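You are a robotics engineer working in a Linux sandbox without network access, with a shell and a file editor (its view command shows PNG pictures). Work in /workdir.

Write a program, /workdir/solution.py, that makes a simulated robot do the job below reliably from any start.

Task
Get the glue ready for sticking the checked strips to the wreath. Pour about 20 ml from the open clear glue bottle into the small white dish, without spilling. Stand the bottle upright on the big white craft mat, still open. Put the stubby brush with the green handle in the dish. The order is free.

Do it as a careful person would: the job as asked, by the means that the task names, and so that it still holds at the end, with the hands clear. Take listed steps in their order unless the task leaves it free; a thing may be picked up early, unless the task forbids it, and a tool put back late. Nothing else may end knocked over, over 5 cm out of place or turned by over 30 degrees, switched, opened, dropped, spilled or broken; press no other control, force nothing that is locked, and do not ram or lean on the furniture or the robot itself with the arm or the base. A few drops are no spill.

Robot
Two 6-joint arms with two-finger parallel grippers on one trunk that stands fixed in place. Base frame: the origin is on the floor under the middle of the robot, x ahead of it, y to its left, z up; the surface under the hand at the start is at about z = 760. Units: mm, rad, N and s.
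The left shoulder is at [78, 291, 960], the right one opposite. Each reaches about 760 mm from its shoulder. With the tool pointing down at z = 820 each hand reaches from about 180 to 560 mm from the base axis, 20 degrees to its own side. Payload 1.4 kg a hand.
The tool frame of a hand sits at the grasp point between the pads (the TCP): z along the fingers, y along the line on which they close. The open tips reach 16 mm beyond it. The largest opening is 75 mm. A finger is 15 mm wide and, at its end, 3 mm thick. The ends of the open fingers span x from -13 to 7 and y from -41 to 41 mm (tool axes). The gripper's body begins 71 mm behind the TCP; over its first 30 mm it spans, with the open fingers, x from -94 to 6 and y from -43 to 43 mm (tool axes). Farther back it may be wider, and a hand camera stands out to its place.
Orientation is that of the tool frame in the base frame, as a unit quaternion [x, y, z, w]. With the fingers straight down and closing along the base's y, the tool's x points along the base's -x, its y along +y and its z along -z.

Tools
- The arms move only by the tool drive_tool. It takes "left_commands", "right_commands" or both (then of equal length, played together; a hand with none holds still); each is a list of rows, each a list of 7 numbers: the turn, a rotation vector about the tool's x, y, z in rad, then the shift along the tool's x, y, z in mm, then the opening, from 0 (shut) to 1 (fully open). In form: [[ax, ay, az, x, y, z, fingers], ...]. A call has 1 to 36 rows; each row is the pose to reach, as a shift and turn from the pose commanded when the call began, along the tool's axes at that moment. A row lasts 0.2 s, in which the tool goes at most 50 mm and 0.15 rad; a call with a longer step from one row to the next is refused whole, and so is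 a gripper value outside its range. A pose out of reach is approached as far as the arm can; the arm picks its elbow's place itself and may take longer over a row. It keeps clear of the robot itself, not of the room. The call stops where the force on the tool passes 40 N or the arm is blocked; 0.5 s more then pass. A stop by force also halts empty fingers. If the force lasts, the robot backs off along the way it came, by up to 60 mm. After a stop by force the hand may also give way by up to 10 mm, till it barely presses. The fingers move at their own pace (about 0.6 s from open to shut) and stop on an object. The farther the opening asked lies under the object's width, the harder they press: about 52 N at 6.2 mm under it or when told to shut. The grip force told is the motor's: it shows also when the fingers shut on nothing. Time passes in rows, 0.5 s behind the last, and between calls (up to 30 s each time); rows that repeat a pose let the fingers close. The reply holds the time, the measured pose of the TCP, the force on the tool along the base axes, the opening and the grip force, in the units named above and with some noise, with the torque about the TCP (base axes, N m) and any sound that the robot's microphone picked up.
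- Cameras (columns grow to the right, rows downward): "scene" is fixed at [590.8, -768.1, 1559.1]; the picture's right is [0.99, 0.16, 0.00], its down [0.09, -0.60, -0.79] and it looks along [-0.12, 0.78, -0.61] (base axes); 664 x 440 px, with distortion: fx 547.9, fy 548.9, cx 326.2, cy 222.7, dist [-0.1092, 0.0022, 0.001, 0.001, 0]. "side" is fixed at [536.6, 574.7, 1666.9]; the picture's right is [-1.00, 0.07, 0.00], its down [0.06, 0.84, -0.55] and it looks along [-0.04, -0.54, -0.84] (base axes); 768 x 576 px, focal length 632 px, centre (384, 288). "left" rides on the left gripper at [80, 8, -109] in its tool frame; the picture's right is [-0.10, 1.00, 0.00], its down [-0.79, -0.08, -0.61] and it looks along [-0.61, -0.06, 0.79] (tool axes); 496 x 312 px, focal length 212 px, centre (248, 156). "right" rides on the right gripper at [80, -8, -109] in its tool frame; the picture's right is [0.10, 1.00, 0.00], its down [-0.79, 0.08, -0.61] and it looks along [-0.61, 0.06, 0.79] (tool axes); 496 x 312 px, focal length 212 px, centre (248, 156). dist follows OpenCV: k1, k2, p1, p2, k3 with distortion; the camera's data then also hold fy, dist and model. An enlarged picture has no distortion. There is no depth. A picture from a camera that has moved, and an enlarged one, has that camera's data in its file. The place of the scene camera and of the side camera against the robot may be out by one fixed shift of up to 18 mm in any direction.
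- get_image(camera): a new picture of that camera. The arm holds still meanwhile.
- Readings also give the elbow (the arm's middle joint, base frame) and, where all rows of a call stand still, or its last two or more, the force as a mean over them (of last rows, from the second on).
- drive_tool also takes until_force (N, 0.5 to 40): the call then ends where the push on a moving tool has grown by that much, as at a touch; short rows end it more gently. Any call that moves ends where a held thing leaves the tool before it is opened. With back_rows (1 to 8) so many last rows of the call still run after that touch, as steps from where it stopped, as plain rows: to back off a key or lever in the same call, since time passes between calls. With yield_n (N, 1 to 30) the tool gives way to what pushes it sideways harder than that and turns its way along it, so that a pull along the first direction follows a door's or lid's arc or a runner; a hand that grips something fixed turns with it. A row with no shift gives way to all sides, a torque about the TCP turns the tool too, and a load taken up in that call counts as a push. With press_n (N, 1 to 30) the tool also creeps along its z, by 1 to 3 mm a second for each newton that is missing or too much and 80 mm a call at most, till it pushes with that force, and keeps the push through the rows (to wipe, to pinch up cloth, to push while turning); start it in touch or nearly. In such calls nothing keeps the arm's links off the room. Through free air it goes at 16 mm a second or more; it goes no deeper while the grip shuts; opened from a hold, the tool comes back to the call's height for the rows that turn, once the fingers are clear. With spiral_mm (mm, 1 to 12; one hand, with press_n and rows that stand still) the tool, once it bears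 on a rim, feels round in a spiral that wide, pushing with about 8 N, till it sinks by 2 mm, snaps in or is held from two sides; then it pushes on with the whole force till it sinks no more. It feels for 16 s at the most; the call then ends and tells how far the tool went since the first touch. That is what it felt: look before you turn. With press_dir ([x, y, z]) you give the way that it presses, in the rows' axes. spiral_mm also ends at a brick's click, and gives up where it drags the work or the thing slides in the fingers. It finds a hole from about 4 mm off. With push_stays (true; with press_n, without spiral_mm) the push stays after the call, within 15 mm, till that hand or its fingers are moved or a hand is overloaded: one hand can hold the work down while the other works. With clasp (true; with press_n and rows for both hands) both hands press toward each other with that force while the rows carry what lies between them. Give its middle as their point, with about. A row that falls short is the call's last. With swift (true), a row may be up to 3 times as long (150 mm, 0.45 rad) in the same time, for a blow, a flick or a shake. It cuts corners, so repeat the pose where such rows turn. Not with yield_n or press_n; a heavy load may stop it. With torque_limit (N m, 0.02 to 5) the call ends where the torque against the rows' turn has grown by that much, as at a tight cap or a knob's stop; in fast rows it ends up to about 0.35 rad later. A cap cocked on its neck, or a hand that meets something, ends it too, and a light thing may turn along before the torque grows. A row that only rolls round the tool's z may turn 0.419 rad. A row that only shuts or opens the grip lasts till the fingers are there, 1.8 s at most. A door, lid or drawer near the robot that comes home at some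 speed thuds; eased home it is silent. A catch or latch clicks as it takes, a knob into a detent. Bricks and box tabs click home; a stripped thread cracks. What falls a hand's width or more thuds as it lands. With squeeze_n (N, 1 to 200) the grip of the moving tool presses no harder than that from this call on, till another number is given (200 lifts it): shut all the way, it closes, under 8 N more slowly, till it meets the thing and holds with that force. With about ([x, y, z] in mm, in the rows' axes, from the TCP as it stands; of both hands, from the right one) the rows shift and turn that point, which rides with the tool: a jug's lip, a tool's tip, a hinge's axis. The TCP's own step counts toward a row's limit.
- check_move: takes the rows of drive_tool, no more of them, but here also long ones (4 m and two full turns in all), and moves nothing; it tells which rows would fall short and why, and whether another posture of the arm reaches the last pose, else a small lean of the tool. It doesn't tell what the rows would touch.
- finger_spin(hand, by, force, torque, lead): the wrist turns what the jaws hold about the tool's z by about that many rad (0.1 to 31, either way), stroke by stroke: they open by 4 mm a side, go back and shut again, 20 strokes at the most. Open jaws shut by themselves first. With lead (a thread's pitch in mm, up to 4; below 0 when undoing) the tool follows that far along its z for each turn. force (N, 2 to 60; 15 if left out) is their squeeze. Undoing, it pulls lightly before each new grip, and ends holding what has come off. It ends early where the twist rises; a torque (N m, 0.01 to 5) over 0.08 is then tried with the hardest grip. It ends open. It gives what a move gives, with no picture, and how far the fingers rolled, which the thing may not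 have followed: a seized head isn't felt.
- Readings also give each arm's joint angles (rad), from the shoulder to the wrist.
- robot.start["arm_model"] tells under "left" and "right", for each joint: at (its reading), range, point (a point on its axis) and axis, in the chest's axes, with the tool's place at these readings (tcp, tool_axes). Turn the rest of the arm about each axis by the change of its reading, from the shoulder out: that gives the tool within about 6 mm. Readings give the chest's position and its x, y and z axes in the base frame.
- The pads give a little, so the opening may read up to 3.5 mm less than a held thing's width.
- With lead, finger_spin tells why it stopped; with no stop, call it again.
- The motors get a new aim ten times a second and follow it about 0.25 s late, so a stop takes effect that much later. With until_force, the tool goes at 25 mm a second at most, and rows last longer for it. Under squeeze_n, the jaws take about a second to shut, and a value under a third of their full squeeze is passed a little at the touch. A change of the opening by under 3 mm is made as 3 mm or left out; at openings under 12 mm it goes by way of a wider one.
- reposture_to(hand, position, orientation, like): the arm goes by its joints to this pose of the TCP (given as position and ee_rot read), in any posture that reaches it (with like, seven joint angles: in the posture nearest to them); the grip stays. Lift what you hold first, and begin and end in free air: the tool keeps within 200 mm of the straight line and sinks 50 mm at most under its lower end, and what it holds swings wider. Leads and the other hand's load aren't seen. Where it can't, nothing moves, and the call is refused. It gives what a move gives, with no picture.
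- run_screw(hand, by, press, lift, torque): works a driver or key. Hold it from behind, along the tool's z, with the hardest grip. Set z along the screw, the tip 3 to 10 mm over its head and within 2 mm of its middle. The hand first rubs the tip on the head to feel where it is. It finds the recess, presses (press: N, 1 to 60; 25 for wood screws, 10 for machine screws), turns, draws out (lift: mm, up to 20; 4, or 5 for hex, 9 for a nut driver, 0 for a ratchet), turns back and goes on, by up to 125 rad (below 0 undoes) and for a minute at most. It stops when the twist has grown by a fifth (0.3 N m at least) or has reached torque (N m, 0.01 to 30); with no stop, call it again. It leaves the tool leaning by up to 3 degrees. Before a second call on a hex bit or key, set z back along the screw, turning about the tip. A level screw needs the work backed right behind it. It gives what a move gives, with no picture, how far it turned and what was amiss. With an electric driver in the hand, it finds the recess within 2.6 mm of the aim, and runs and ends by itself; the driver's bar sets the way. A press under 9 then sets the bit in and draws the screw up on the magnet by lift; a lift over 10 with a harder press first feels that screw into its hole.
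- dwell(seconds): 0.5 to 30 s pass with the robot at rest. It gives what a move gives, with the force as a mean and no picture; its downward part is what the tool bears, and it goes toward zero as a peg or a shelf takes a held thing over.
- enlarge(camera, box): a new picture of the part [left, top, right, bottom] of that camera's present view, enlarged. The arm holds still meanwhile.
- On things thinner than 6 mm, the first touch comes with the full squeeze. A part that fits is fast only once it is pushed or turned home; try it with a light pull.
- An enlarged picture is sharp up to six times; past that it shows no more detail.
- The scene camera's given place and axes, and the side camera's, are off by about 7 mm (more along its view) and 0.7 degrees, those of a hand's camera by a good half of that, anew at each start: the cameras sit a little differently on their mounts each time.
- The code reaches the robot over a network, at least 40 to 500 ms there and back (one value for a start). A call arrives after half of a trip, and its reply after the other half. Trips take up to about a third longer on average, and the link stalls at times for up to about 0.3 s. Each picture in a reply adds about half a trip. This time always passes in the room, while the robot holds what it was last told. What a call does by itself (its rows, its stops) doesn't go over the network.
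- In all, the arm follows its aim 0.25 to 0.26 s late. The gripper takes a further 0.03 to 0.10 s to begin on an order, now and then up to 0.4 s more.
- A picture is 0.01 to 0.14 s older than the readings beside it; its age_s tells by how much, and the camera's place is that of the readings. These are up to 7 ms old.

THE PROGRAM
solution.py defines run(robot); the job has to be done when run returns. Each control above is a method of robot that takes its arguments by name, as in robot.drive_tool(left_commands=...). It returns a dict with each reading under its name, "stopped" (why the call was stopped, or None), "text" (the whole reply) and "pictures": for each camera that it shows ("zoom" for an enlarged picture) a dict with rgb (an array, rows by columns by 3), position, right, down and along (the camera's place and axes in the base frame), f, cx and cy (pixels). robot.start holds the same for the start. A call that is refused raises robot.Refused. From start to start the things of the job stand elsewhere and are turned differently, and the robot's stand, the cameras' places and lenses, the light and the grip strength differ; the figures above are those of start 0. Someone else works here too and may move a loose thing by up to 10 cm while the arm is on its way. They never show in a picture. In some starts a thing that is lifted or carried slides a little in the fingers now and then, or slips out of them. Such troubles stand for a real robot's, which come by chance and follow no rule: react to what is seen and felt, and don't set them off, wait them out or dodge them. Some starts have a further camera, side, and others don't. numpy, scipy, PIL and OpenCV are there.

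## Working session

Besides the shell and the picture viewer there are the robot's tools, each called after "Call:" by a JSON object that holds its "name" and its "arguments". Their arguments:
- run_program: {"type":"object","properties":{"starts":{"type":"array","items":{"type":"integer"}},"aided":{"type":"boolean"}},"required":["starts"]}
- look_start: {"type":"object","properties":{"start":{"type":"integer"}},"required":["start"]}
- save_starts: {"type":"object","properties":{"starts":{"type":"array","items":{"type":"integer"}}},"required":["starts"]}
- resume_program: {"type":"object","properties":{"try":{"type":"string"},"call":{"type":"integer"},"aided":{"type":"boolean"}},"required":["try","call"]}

Start 0 reads:
time: 0.0
left_position: [288.1, 167.4, 999.9]
left_ee_rot: [0.001, 1.0, -0.003, 0.0]
left_ft_force: [0.3, -0.1, -0.3]
left_ft_torque: [0.02, 0.0, 0.03]
left_gripper_width: 74.9
left_grip_force: 0.1
left_joint angles: [0.45, 0.115, 0.0, 1.625, 1.398, 1.564, 0.449]
left_elbow: [104.9, 277.9, 1222.1]
right_position: [268.4, -452.1, 996.5]
right_ee_rot: [0.002, 1.0, -0.005, 0.0]
right_ft_force: [0.7, 0.8, 0.6]
right_ft_torque: [0.01, 0.02, 0.0]
right_gripper_width: 74.9
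right_grip_force: 0.0
right_joint angles: [-0.538, 0.082, 0.0, 1.674, 1.379, 1.58, -0.534]
right_elbow: [96.1, -321.0, 1223.0]
chest position: [0.0, -0.0, 959.9]
chest axes: [[1.0, 0.0, 0.0], [0.0, 1.0, 0.0], [0.0, 0.0, 1.0]]
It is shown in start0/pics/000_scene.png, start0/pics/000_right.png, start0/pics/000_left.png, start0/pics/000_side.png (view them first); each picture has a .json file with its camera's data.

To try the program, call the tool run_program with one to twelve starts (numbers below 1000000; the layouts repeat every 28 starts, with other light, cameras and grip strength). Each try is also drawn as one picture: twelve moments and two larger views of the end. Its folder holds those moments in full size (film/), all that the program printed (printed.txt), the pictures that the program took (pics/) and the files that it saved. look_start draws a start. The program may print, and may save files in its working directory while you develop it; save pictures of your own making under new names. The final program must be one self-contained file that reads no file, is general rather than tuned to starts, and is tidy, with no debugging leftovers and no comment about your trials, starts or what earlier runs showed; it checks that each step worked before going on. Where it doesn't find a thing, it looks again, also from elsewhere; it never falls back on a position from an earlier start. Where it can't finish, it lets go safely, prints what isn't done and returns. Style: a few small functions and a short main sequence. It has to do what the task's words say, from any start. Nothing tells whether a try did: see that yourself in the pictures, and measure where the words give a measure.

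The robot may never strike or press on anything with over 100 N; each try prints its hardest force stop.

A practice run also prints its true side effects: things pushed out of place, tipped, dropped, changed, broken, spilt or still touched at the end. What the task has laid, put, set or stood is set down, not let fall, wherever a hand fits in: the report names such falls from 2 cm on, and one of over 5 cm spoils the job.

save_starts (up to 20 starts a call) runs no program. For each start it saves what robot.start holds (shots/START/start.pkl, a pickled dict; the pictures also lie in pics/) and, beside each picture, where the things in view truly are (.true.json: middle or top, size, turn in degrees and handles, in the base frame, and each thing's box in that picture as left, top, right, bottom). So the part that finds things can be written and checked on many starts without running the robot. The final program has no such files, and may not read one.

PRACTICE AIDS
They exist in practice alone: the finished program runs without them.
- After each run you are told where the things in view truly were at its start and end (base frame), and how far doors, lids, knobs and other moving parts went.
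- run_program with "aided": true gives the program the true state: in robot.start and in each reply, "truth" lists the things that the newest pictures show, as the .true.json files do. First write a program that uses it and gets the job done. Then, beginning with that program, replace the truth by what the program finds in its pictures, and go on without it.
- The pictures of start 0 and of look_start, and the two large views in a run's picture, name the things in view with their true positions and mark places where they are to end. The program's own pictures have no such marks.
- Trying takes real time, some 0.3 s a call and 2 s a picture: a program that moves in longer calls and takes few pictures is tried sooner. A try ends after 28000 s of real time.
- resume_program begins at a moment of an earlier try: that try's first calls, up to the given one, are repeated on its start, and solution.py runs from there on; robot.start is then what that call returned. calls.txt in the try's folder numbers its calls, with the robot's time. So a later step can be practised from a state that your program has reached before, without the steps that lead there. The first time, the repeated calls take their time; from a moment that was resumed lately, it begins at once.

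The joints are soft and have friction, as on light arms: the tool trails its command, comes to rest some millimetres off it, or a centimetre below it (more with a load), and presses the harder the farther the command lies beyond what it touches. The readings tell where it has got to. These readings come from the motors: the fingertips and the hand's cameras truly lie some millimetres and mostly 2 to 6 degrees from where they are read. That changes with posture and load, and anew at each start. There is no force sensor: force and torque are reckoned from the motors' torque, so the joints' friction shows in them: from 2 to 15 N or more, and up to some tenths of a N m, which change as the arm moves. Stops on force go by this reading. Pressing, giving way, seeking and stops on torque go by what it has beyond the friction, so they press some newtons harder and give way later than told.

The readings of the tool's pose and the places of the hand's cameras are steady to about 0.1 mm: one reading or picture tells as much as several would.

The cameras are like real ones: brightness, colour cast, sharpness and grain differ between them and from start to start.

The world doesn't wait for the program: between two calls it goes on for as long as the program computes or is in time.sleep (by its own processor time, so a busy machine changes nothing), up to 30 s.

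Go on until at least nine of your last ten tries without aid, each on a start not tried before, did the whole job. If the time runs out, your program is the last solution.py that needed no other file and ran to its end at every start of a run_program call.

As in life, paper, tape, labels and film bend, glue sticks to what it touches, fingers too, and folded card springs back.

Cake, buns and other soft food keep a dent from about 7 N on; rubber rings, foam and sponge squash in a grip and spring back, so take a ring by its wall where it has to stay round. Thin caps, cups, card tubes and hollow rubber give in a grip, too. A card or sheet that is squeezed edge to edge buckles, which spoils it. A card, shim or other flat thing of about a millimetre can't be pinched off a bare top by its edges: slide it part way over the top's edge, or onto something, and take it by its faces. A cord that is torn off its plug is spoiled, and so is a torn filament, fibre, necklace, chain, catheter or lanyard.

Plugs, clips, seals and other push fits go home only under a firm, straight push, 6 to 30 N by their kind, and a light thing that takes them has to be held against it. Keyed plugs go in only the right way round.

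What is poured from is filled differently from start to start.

```bash
cd /workdir; ls -laR . | head -60; for f in start0/pics/*.json; do echo $f; cat $f; echo; done; nproc; free -g; python3 -V
```

```text
.:
total 16
drwxr-xr-x  4 agent agent 4096 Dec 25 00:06 .
drwxr-xr-x 22 root  root  4096 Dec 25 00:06 ..
drwxr-xr-x  2 agent agent 4096 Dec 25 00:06 pics
drwxr-xr-x  3 agent agent 4096 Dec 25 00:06 start0

./pics:
total 8
drwxr-xr-x 2 agent agent 4096 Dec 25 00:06 .
drwxr-xr-x 4 agent agent 4096 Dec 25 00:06 ..

./start0:
total 12
drwxr-xr-x 3 agent agent 4096 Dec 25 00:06 .
drwxr-xr-x 4 agent agent 4096 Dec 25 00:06 ..
drwxr-xr-x 2 agent agent 4096 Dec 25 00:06 pics

./start0/pics:
total 1636
drwxr-xr-x 2 agent agent   4096 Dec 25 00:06 .
drwxr-xr-x 3 agent agent   4096 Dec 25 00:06 ..
-rw-r--r-- 1 agent agent    198 Jan  1  1970 000_left.json
-rw-r--r-- 1 agent agent 251842 Jan  1  1970 000_left.png
-rw-r--r-- 1 agent agent    195 Jan  1  1970 000_right.json
-rw-r--r-- 1 agent agent 229412 Jan  1  1970 000_right.png
-rw-r--r-- 1 agent agent    272 Jan  1  1970 000_scene.json
-rw-r--r-- 1 agent agent 439648 Jan  1  1970 000_scene.png
-rw-r--r-- 1 agent agent    196 Jan  1  1970 000_side.json
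-rw-r--r-- 1 agent agent 719375 Jan  1  1970 000_side.png
start0/pics/000_left.json
{"position": [208.7, 176.8, 1109.2], "right": [0.0983, 0.9952, -0.0068], "down": [0.7863, -0.0734, 0.6135], "along": [0.6099, -0.0656, -0.7897], "f": 211.7, "cx": 248.0, "cy": 156.0, "age_s": 0.024}
start0/pics/000_right.json
{"position": [189.0, -457.6, 1105.8], "right": [-0.0937, 0.9956, -0.011], "down": [0.7869, 0.0808, 0.6118], "along": [0.61, 0.0486, -0.7909], "f": 211.7, "cx": 248.0, "cy": 156.0, "age_s": 0.025}
start0/pics/000_scene.json
{"position": [590.8, -768.1, 1559.1], "right": [0.9879, 0.1551, 0.0], "down": [0.0948, -0.6034, -0.7918], "along": [-0.1228, 0.7822, -0.6108], "f": 547.9, "cx": 326.2, "cy": 222.7, "fy": 548.9, "dist": [-0.1092, 0.0022, 0.001, 0.001, 0], "model": "radial", "age_s": 0.024}
start0/pics/000_side.json
{"position": [536.6, 574.7, 1666.9], "right": [-0.9978, 0.0659, 0.0], "down": [0.0552, 0.8364, -0.5453], "along": [-0.0359, -0.5442, -0.8382], "f": 631.9, "cx": 384.0, "cy": 288.0, "age_s": 0.021}
2
               total        used        free      shared  buff/cache   available
Mem:               3           0           3           0           0           3
Swap:              0           0           0
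Python 3.13.15
```

View /workdir/start0/pics/000_scene.png

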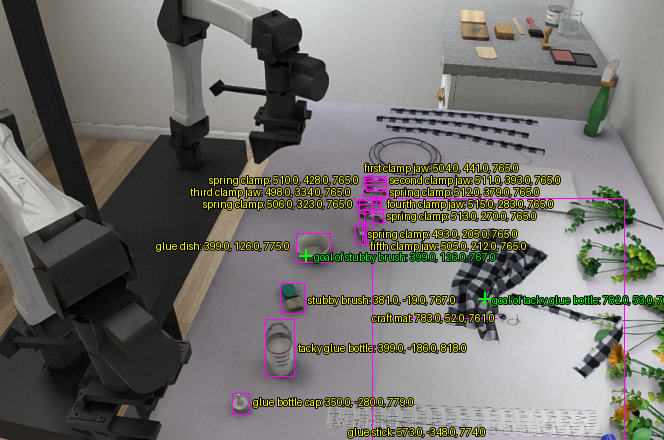

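View /workdir/start0/pics/000_side.png

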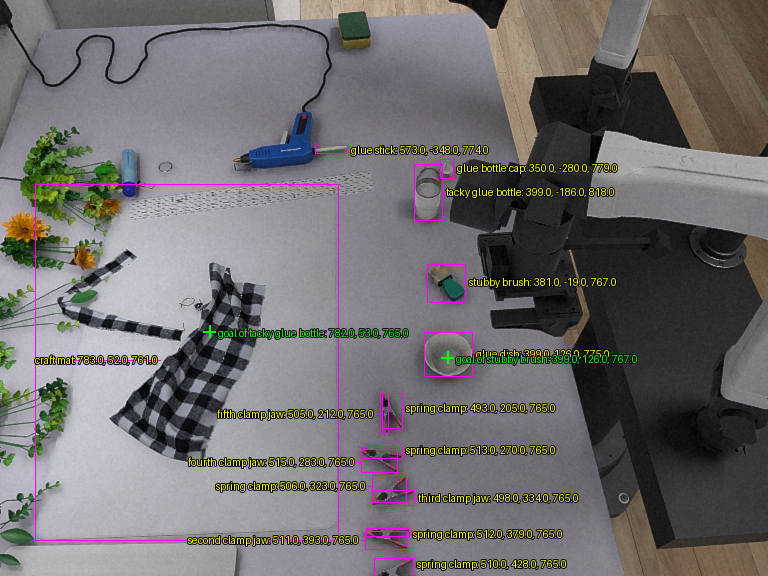

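View /workdir/start0/pics/000_left.png

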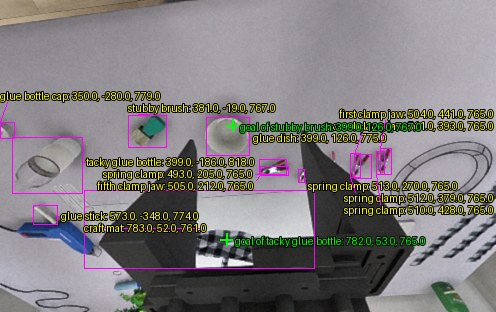

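View /workdir/start0/pics/000_right.png

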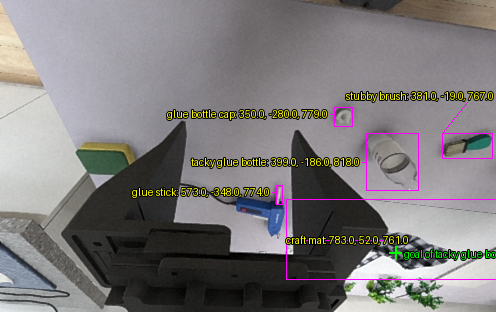

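Call:
{"name": "save_starts", "arguments": {"starts": [0,1,2,3,4,5,6,7,8,9,10,11,12,13,14,15,16,17,18,19]}}

```text
shots/0: start.pkl, pics/000_scene.true.json, pics/000_right.true.json, pics/000_left.true.json, pics/000_side.true.json
shots/1: start.pkl, pics/000_scene.true.json, pics/000_right.true.json, pics/000_left.true.json, pics/000_side.true.json
shots/2: start.pkl, pics/000_scene.true.json, pics/000_right.true.json, pics/000_left.true.json, pics/000_side.true.json
shots/3: start.pkl, pics/000_scene.true.json, pics/000_right.true.json, pics/000_left.true.json, pics/000_side.true.json
shots/4: start.pkl, pics/000_scene.true.json, pics/000_right.true.json, pics/000_left.true.json, pics/000_side.true.json
shots/5: start.pkl, pics/000_scene.true.json, pics/000_right.true.json, pics/000_left.true.json, pics/000_side.true.json
shots/6: start.pkl, pics/000_scene.true.json, pics/000_right.true.json, pics/000_left.true.json, pics/000_side.true.json
shots/7: start.pkl, pics/000_scene.true.json, pics/000_right.true.json, pics/000_left.true.json, pics/000_side.true.json
shots/8: start.pkl, pics/000_scene.true.json, pics/000_right.true.json, pics/000_left.true.json, pics/000_side.true.json
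shots/9: start.pkl, pics/000_scene.true.json, pics/000_right.true.json, pics/000_left.true.json, pics/000_side.true.json
shots/10: start.pkl, pics/000_scene.true.json, pics/000_right.true.json, pics/000_left.true.json, pics/000_side.true.json
shots/11: start.pkl, pics/000_scene.true.json, pics/000_right.true.json, pics/000_left.true.json, pics/000_side.true.json
shots/12: start.pkl, pics/000_scene.true.json, pics/000_right.true.json, pics/000_left.true.json, pics/000_side.true.json
shots/13: start.pkl, pics/000_scene.true.json, pics/000_right.true.json, pics/000_left.true.json, pics/000_side.true.json
shots/14: start.pkl, pics/000_scene.true.json, pics/000_right.true.json, pics/000_left.true.json, pics/000_side.true.json
shots/15: start.pkl, pics/000_scene.true.json, pics/000_right.true.json, pics/000_left.true.json, pics/000_side.true.json
shots/16: start.pkl, pics/000_scene.true.json, pics/000_right.true.json, pics/000_left.true.json, pics/000_side.true.json
shots/17: start.pkl, pics/000_scene.true.json, pics/000_right.true.json, pics/000_left.true.json, pics/000_side.true.json
shots/18: start.pkl, pics/000_scene.true.json, pics/000_right.true.json, pics/000_left.true.json, pics/000_side.true.json
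shots/19: start.pkl, pics/000_scene.true.json, pics/000_right.true.json, pics/000_left.true.json, pics/000_side.true.json
```

```bash
cd /workdir; ls -R shots/0 shots/1; cat shots/0/pics/000_scene.true.json; echo; python3 -c "
import pickle
d=pickle.load(open('shots/0/start.pkl','rb'))
for k,v in d.items():
    if k=='pictures':
        for c,p in v.items(): print(c,{a:(b if a!='rgb' else b.shape) for a,b in p.items()})
    else: print(k,':',v)
"; pip list 2>/dev/null
```

```text
shots/0:
pics
start.pkl

shots/0/pics:
000_left.json
000_left.png
000_left.true.json
000_right.json
000_right.png
000_right.true.json
000_scene.json
000_scene.png
000_scene.true.json
000_side.json
000_side.png
000_side.true.json

shots/1:
pics
start.pkl

shots/1/pics:
000_left.json
000_left.png
000_left.true.json
000_right.json
000_right.png
000_right.true.json
000_scene.json
000_scene.png
000_scene.true.json
000_side.json
000_side.png
000_side.true.json
{"time_s": 0.0, "things": [{"name": "tacky glue bottle", "centre": [399.0, -186.0, 818.0], "size": [45.0, 45.0, 116.0], "yaw": 26.0, "tilt": 0, "foot_top_z": [760.0, 876.0], "box": [265, 319, 294, 376]}, {"name": "glue dish", "centre": [399.0, 126.0, 775.0], "size": [76.0, 74.0, 29.0], "yaw": 29.0, "tilt": 0, "foot_top_z": [760.0, 789.0], "box": [296, 233, 330, 262]}, {"name": "craft mat", "centre": [783.0, 52.0, 761.0], "size": [638.0, 429.0, 2.0], "yaw": -90.0, "tilt": 0, "foot_top_z": [760.0, 762.0], "box": [372, 198, 624, 444]}, {"name": "stubby brush", "centre": [381.0, -19.0, 767.0], "size": [69.0, 29.0, 14.0], "yaw": -60.0, "tilt": 0, "foot_top_z": [760.0, 774.0], "box": [280, 283, 304, 313]}, {"name": "glue bottle cap", "centre": [350.0, -280.0, 779.0], "size": [26.0, 26.0, 38.0], "yaw": -90.0, "tilt": 0, "foot_top_z": [760.0, 798.0],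 "box": [232, 393, 249, 414]}, {"name": "spring clamp", "centre": [493.0, 205.0, 765.0], "size": [59.0, 13.0, 11.0], "yaw": -75.0, "tilt": 0, "foot_top_z": [760.0, 771.0], "box": [355, 224, 364, 244]}, {"name": "fifth clamp jaw", "centre": [505.0, 212.0, 765.0], "moves": "turns", "axis": [0.0, 0.0, 1.0], "pivot": [500.0, 205.0, 765.0], "now": -0.0, "shut_open": [0.0, 34.0], "box": [362, 224, 366, 244]}, {"name": "spring clamp", "centre": [513.0, 270.0, 765.0], "size": [59.0, 13.0, 11.0], "yaw": -24.0, "tilt": 0, "foot_top_z": [760.0, 771.0], "box": [359, 213, 383, 223]}, {"name": "fourth clamp jaw", "centre": [515.0, 283.0, 765.0], "moves": "turns", "axis": [0.0, 0.0, 1.0], "pivot": [517.0, 275.0, 765.0], "now": -0.0, "shut_open": [0.0, 34.0], "box": [364, 209, 383, 223]}, {"name": "spring clamp", "centre": [506.0, 323.0, 765.0], "size": [59.0, 13.0, 11.0], "yaw": 22.0, "tilt": 0, "foot_top_z": [760.0, 771.0], "box": [359, 200, 381, 210]}, {"name": "third clamp jaw", "centre": [498.0, 334.0, 765.0], "moves": "turns", "axis": [0.0, 0.0, 1.0], "pivot": [505.0, 330.0, 765.0], "now": -0.0, "shut_open": [0.0, 34.0], "box": [357, 199, 380, 204]}, {"name": "spring clamp", "centre": [512.0, 379.0, 765.0], "size": [59.0, 13.0, 11.0], "yaw": -12.0, "tilt": 0, "foot_top_z": [760.0, 771.0], "box": [363, 189, 386, 196]}, {"name": "second clamp jaw", "centre": [511.0, 393.0, 765.0], "moves": "turns", "axis": [0.0, 0.0, 1.0], "pivot": [515.0, 385.0, 765.0], "now": -0.0, "shut_open": [0.0, 34.0], "box": [366, 184, 386, 191]}, {"name": "glue stick", "centre": [573.0, -348.0, 774.0], "moves": "slides", "axis": [0.99, 0.1, 0.0], "now": 0.0, "shut_open": [0.0, 60.0], "box": [348, 457, 388, 460]}, {"name": "spring clamp", "centre": [510.0, 428.0, 765.0], "size": [59.0, 13.0, 11.0], "yaw": 10.0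, "tilt": 0, "foot_top_z": [760.0, 771.0], "box": [365, 178, 386, 184]}, {"name": "first clamp jaw", "centre": [504.0, 441.0, 765.0], "moves": "turns", "axis": [0.0, 0.0, 1.0], "pivot": [510.0, 435.0, 765.0], "now": -0.0, "shut_open": [0.0, 34.0], "box": [364, 176, 385, 181]}]}
stopped : None
text : time: 0.0
left_position: [288.1, 167.4, 999.9]
left_ee_rot: [0.001, 1.0, -0.003, 0.0]
left_ft_force: [0.3, -0.1, -0.3]
left_ft_torque: [0.02, 0.0, 0.03]
left_gripper_width: 74.9
left_grip_force: 0.1
left_joint angles: [0.45, 0.115, 0.0, 1.625, 1.398, 1.564, 0.449]
left_elbow: [104.9, 277.9, 1222.1]
right_position: [268.4, -452.1, 996.5]
right_ee_rot: [0.002, 1.0, -0.005, 0.0]
right_ft_force: [0.7, 0.8, 0.6]
right_ft_torque: [0.01, 0.02, 0.0]
right_gripper_width: 74.9
right_grip_force: 0.0
right_joint angles: [-0.538, 0.082, 0.0, 1.674, 1.379, 1.58, -0.534]
right_elbow: [96.1, -321.0, 1223.0]
chest position: [0.0, -0.0, 959.9]
chest axes: [[1.0, 0.0, 0.0], [0.0, 1.0, 0.0], [0.0, 0.0, 1.0]]
time : 0.0
left_position : [288.1, 167.4, 999.9]
left_ee_rot : [0.001, 1.0, -0.003, 0.0]
left_ft_force : [0.3, -0.1, -0.3]
left_ft_torque : [0.02, 0.0, 0.03]
left_gripper_width : 74.9
left_grip_force : 0.1
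left_joint angles : [0.45, 0.115, 0.0, 1.625, 1.398, 1.564, 0.449]
left_elbow : [104.9, 277.9, 1222.1]
right_position : [268.4, -452.1, 996.5]
right_ee_rot : [0.002, 1.0, -0.005, 0.0]
right_ft_force : [0.7, 0.8, 0.6]
right_ft_torque : [0.01, 0.02, 0.0]
right_gripper_width : 74.9
right_grip_force : 0.0
right_joint angles : [-0.538, 0.082, 0.0, 1.674, 1.379, 1.58, -0.534]
right_elbow : [96.1, -321.0, 1223.0]
chest position : [0.0, -0.0, 959.9]
chest axes : [[1.0, 0.0, 0.0], [0.0, 1.0, 0.0], [0.0, 0.0, 1.0]]
scene {'position': array([ 590.8, -768.1, 1559.1]), 'right': array([0.9879, 0.1551, 0.    ]), 'down': array([ 0.0948, -0.6034, -0.7918]), 'along': array([-0.1228,  0.7822, -0.6108]), 'f': 547.9, 'cx': 326.2, 'cy': 222.7, 'fy': 548.9, 'dist': array([-0.1092,  0.0022,  0.001 ,  0.001 ,  0.    ]), 'model': 'radial', 'age_s': 0.024, 'rgb': (440, 664, 3)}
right {'position': array([ 189. , -457.6, 1105.8]), 'right': array([-0.0937,  0.9956, -0.011 ]), 'down': array([0.7869, 0.0808, 0.6118]), 'along': array([ 0.61  ,  0.0486, -0.7909]), 'f': 211.7, 'cx': 248.0, 'cy': 156.0, 'age_s': 0.025, 'rgb': (312, 496, 3)}
left {'position': array([ 208.7,  176.8, 1109.2]), 'right': array([ 0.0983,  0.9952, -0.0068]), 'down': array([ 0.7863, -0.0734,  0.6135]), 'along': array([ 0.6099, -0.0656, -0.7897]), 'f': 211.7, 'cx': 248.0, 'cy': 156.0, 'age_s': 0.024, 'rgb': (312, 496, 3)}
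side {'position': array([ 536.6,  574.7, 1666.9]), 'right': array([-0.9978,  0.0659,  0.    ]), 'down': array([ 0.0552,  0.8364, -0.5453]), 'along': array([-0.0359, -0.5442, -0.8382]), 'f': 631.9, 'cx': 384.0, 'cy': 288.0, 'age_s': 0.021, 'rgb': (576, 768, 3)}
arm_model : {'left': {'at': [0.44995, 0.11484, 0.0, 1.62508, 1.39783, 1.56451, 0.44872], 'range': [[-2.58309, 3.01942], [-1.53589, 2.05949], [0.0, 0.0], [0.03491, 3.05433], [-1.53589, 1.53589], [0.03491, 3.10669], [-2.05949, 2.05949]], 'point': [[60.0, 300.0, -40.9], [78.0, 291.3, 0.0], [78.0, 291.3, 0.0], [105.2, 278.1, 262.3], [331.8, 168.7, 280.1], [367.6, 151.4, 206.3], [332.1, 168.3, 170.9]], 'axis': [[0.0, 0.0, -1.0], [0.435, 0.9004, 0.0], [0.0, 0.0, 0.0], [0.435, 0.9004, 0.0], [0.435, 0.9004, 0.0], [0.9004, -0.435, 0.0037], [-0.0007, 0.0072, 1.0]], 'slides': [False, False, False, False, False, False, False], 'tcp': [288.2, 167.4, 39.8], 'tool_axes': [[-1.0, 0.0014, -0.0007], [0.0014, 1.0, -0.0072], [0.0007, -0.0072, -1.0]]}, 'right': {'at': [-0.53756, 0.08221, 0.0, 1.67377, 1.37933, 1.57987, -0.5332], 'range': [[-2.58309, 3.01942], [-1.53589, 2.05949], [0.0, 0.0], [0.03491, 3.05433], [-1.53589, 1.53589], [0.03491, 3.10669], [-2.05949, 2.05949]], 'point': [[60.0, -300.0, -40.9], [77.2, -310.2, 0.0], [77.2, -310.2, 0.0], [95.8, -321.3, 263.1], [312.2, -450.3, 277.0], [346.5, -470.8, 203.2], [312.6, -450.9, 167.7]], 'axis': [[0.0, 0.0, 1.0], [0.512, 0.859, 0.0], [0.0, 0.0, 0.0], [0.512, 0.859, 0.0], [0.512, 0.859, 0.0], [-0.859, 0.512, -0.0061], [0.0006, -0.011, -0.9999]], 'slides': [False, False, False, False, False, False, False], 'tcp': [268.6, -452.2, 36.6], 'tool_axes': [[-1.0, 0.0043, -0.0006], [0.0043, 0.9999, -0.011], [0.0006, -0.011, -0.9999]]}}
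```

Call:
{"name": "save_starts", "arguments": {"starts": [20,21,22,23,24,25,26,27,28,29,30,31,32,33,34,35,36,37,38,39]}}

```text
shots/20: start.pkl, pics/000_scene.true.json, pics/000_right.true.json, pics/000_left.true.json, pics/000_side.true.json
shots/21: start.pkl, pics/000_scene.true.json, pics/000_right.true.json, pics/000_left.true.json, pics/000_side.true.json
shots/22: start.pkl, pics/000_scene.true.json, pics/000_right.true.json, pics/000_left.true.json, pics/000_side.true.json
shots/23: start.pkl, pics/000_scene.true.json, pics/000_right.true.json, pics/000_left.true.json, pics/000_side.true.json
shots/24: start.pkl, pics/000_scene.true.json, pics/000_right.true.json, pics/000_left.true.json, pics/000_side.true.json
shots/25: start.pkl, pics/000_scene.true.json, pics/000_right.true.json, pics/000_left.true.json, pics/000_side.true.json
shots/26: start.pkl, pics/000_scene.true.json, pics/000_right.true.json, pics/000_left.true.json, pics/000_side.true.json
shots/27: start.pkl, pics/000_scene.true.json, pics/000_right.true.json, pics/000_left.true.json, pics/000_side.true.json
shots/28: start.pkl, pics/000_scene.true.json, pics/000_right.true.json, pics/000_left.true.json, pics/000_side.true.json
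shots/29: start.pkl, pics/000_scene.true.json, pics/000_right.true.json, pics/000_left.true.json, pics/000_side.true.json
shots/30: start.pkl, pics/000_scene.true.json, pics/000_right.true.json, pics/000_left.true.json, pics/000_side.true.json
shots/31: start.pkl, pics/000_scene.true.json, pics/000_right.true.json, pics/000_left.true.json, pics/000_side.true.json
shots/32: start.pkl, pics/000_scene.true.json, pics/000_right.true.json, pics/000_left.true.json, pics/000_side.true.json
shots/33: start.pkl, pics/000_scene.true.json, pics/000_right.true.json, pics/000_left.true.json, pics/000_side.true.json
shots/34: start.pkl, pics/000_scene.true.json, pics/000_right.true.json, pics/000_left.true.json, pics/000_side.true.json
shots/35: start.pkl, pics/000_scene.true.json, pics/000_right.true.json, pics/000_left.true.json, pics/000_side.true.json
shots/36: start.pkl, pics/000_scene.true.json, pics/000_right.true.json, pics/000_left.true.json, pics/000_side.true.json
shots/37: start.pkl, pics/000_scene.true.json, pics/000_right.true.json, pics/000_left.true.json, pics/000_side.true.json
shots/38: start.pkl, pics/000_scene.true.json, pics/000_right.true.json, pics/000_left.true.json, pics/000_side.true.json
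shots/39: start.pkl, pics/000_scene.true.json, pics/000_right.true.json, pics/000_left.true.json, pics/000_side.true.json
```

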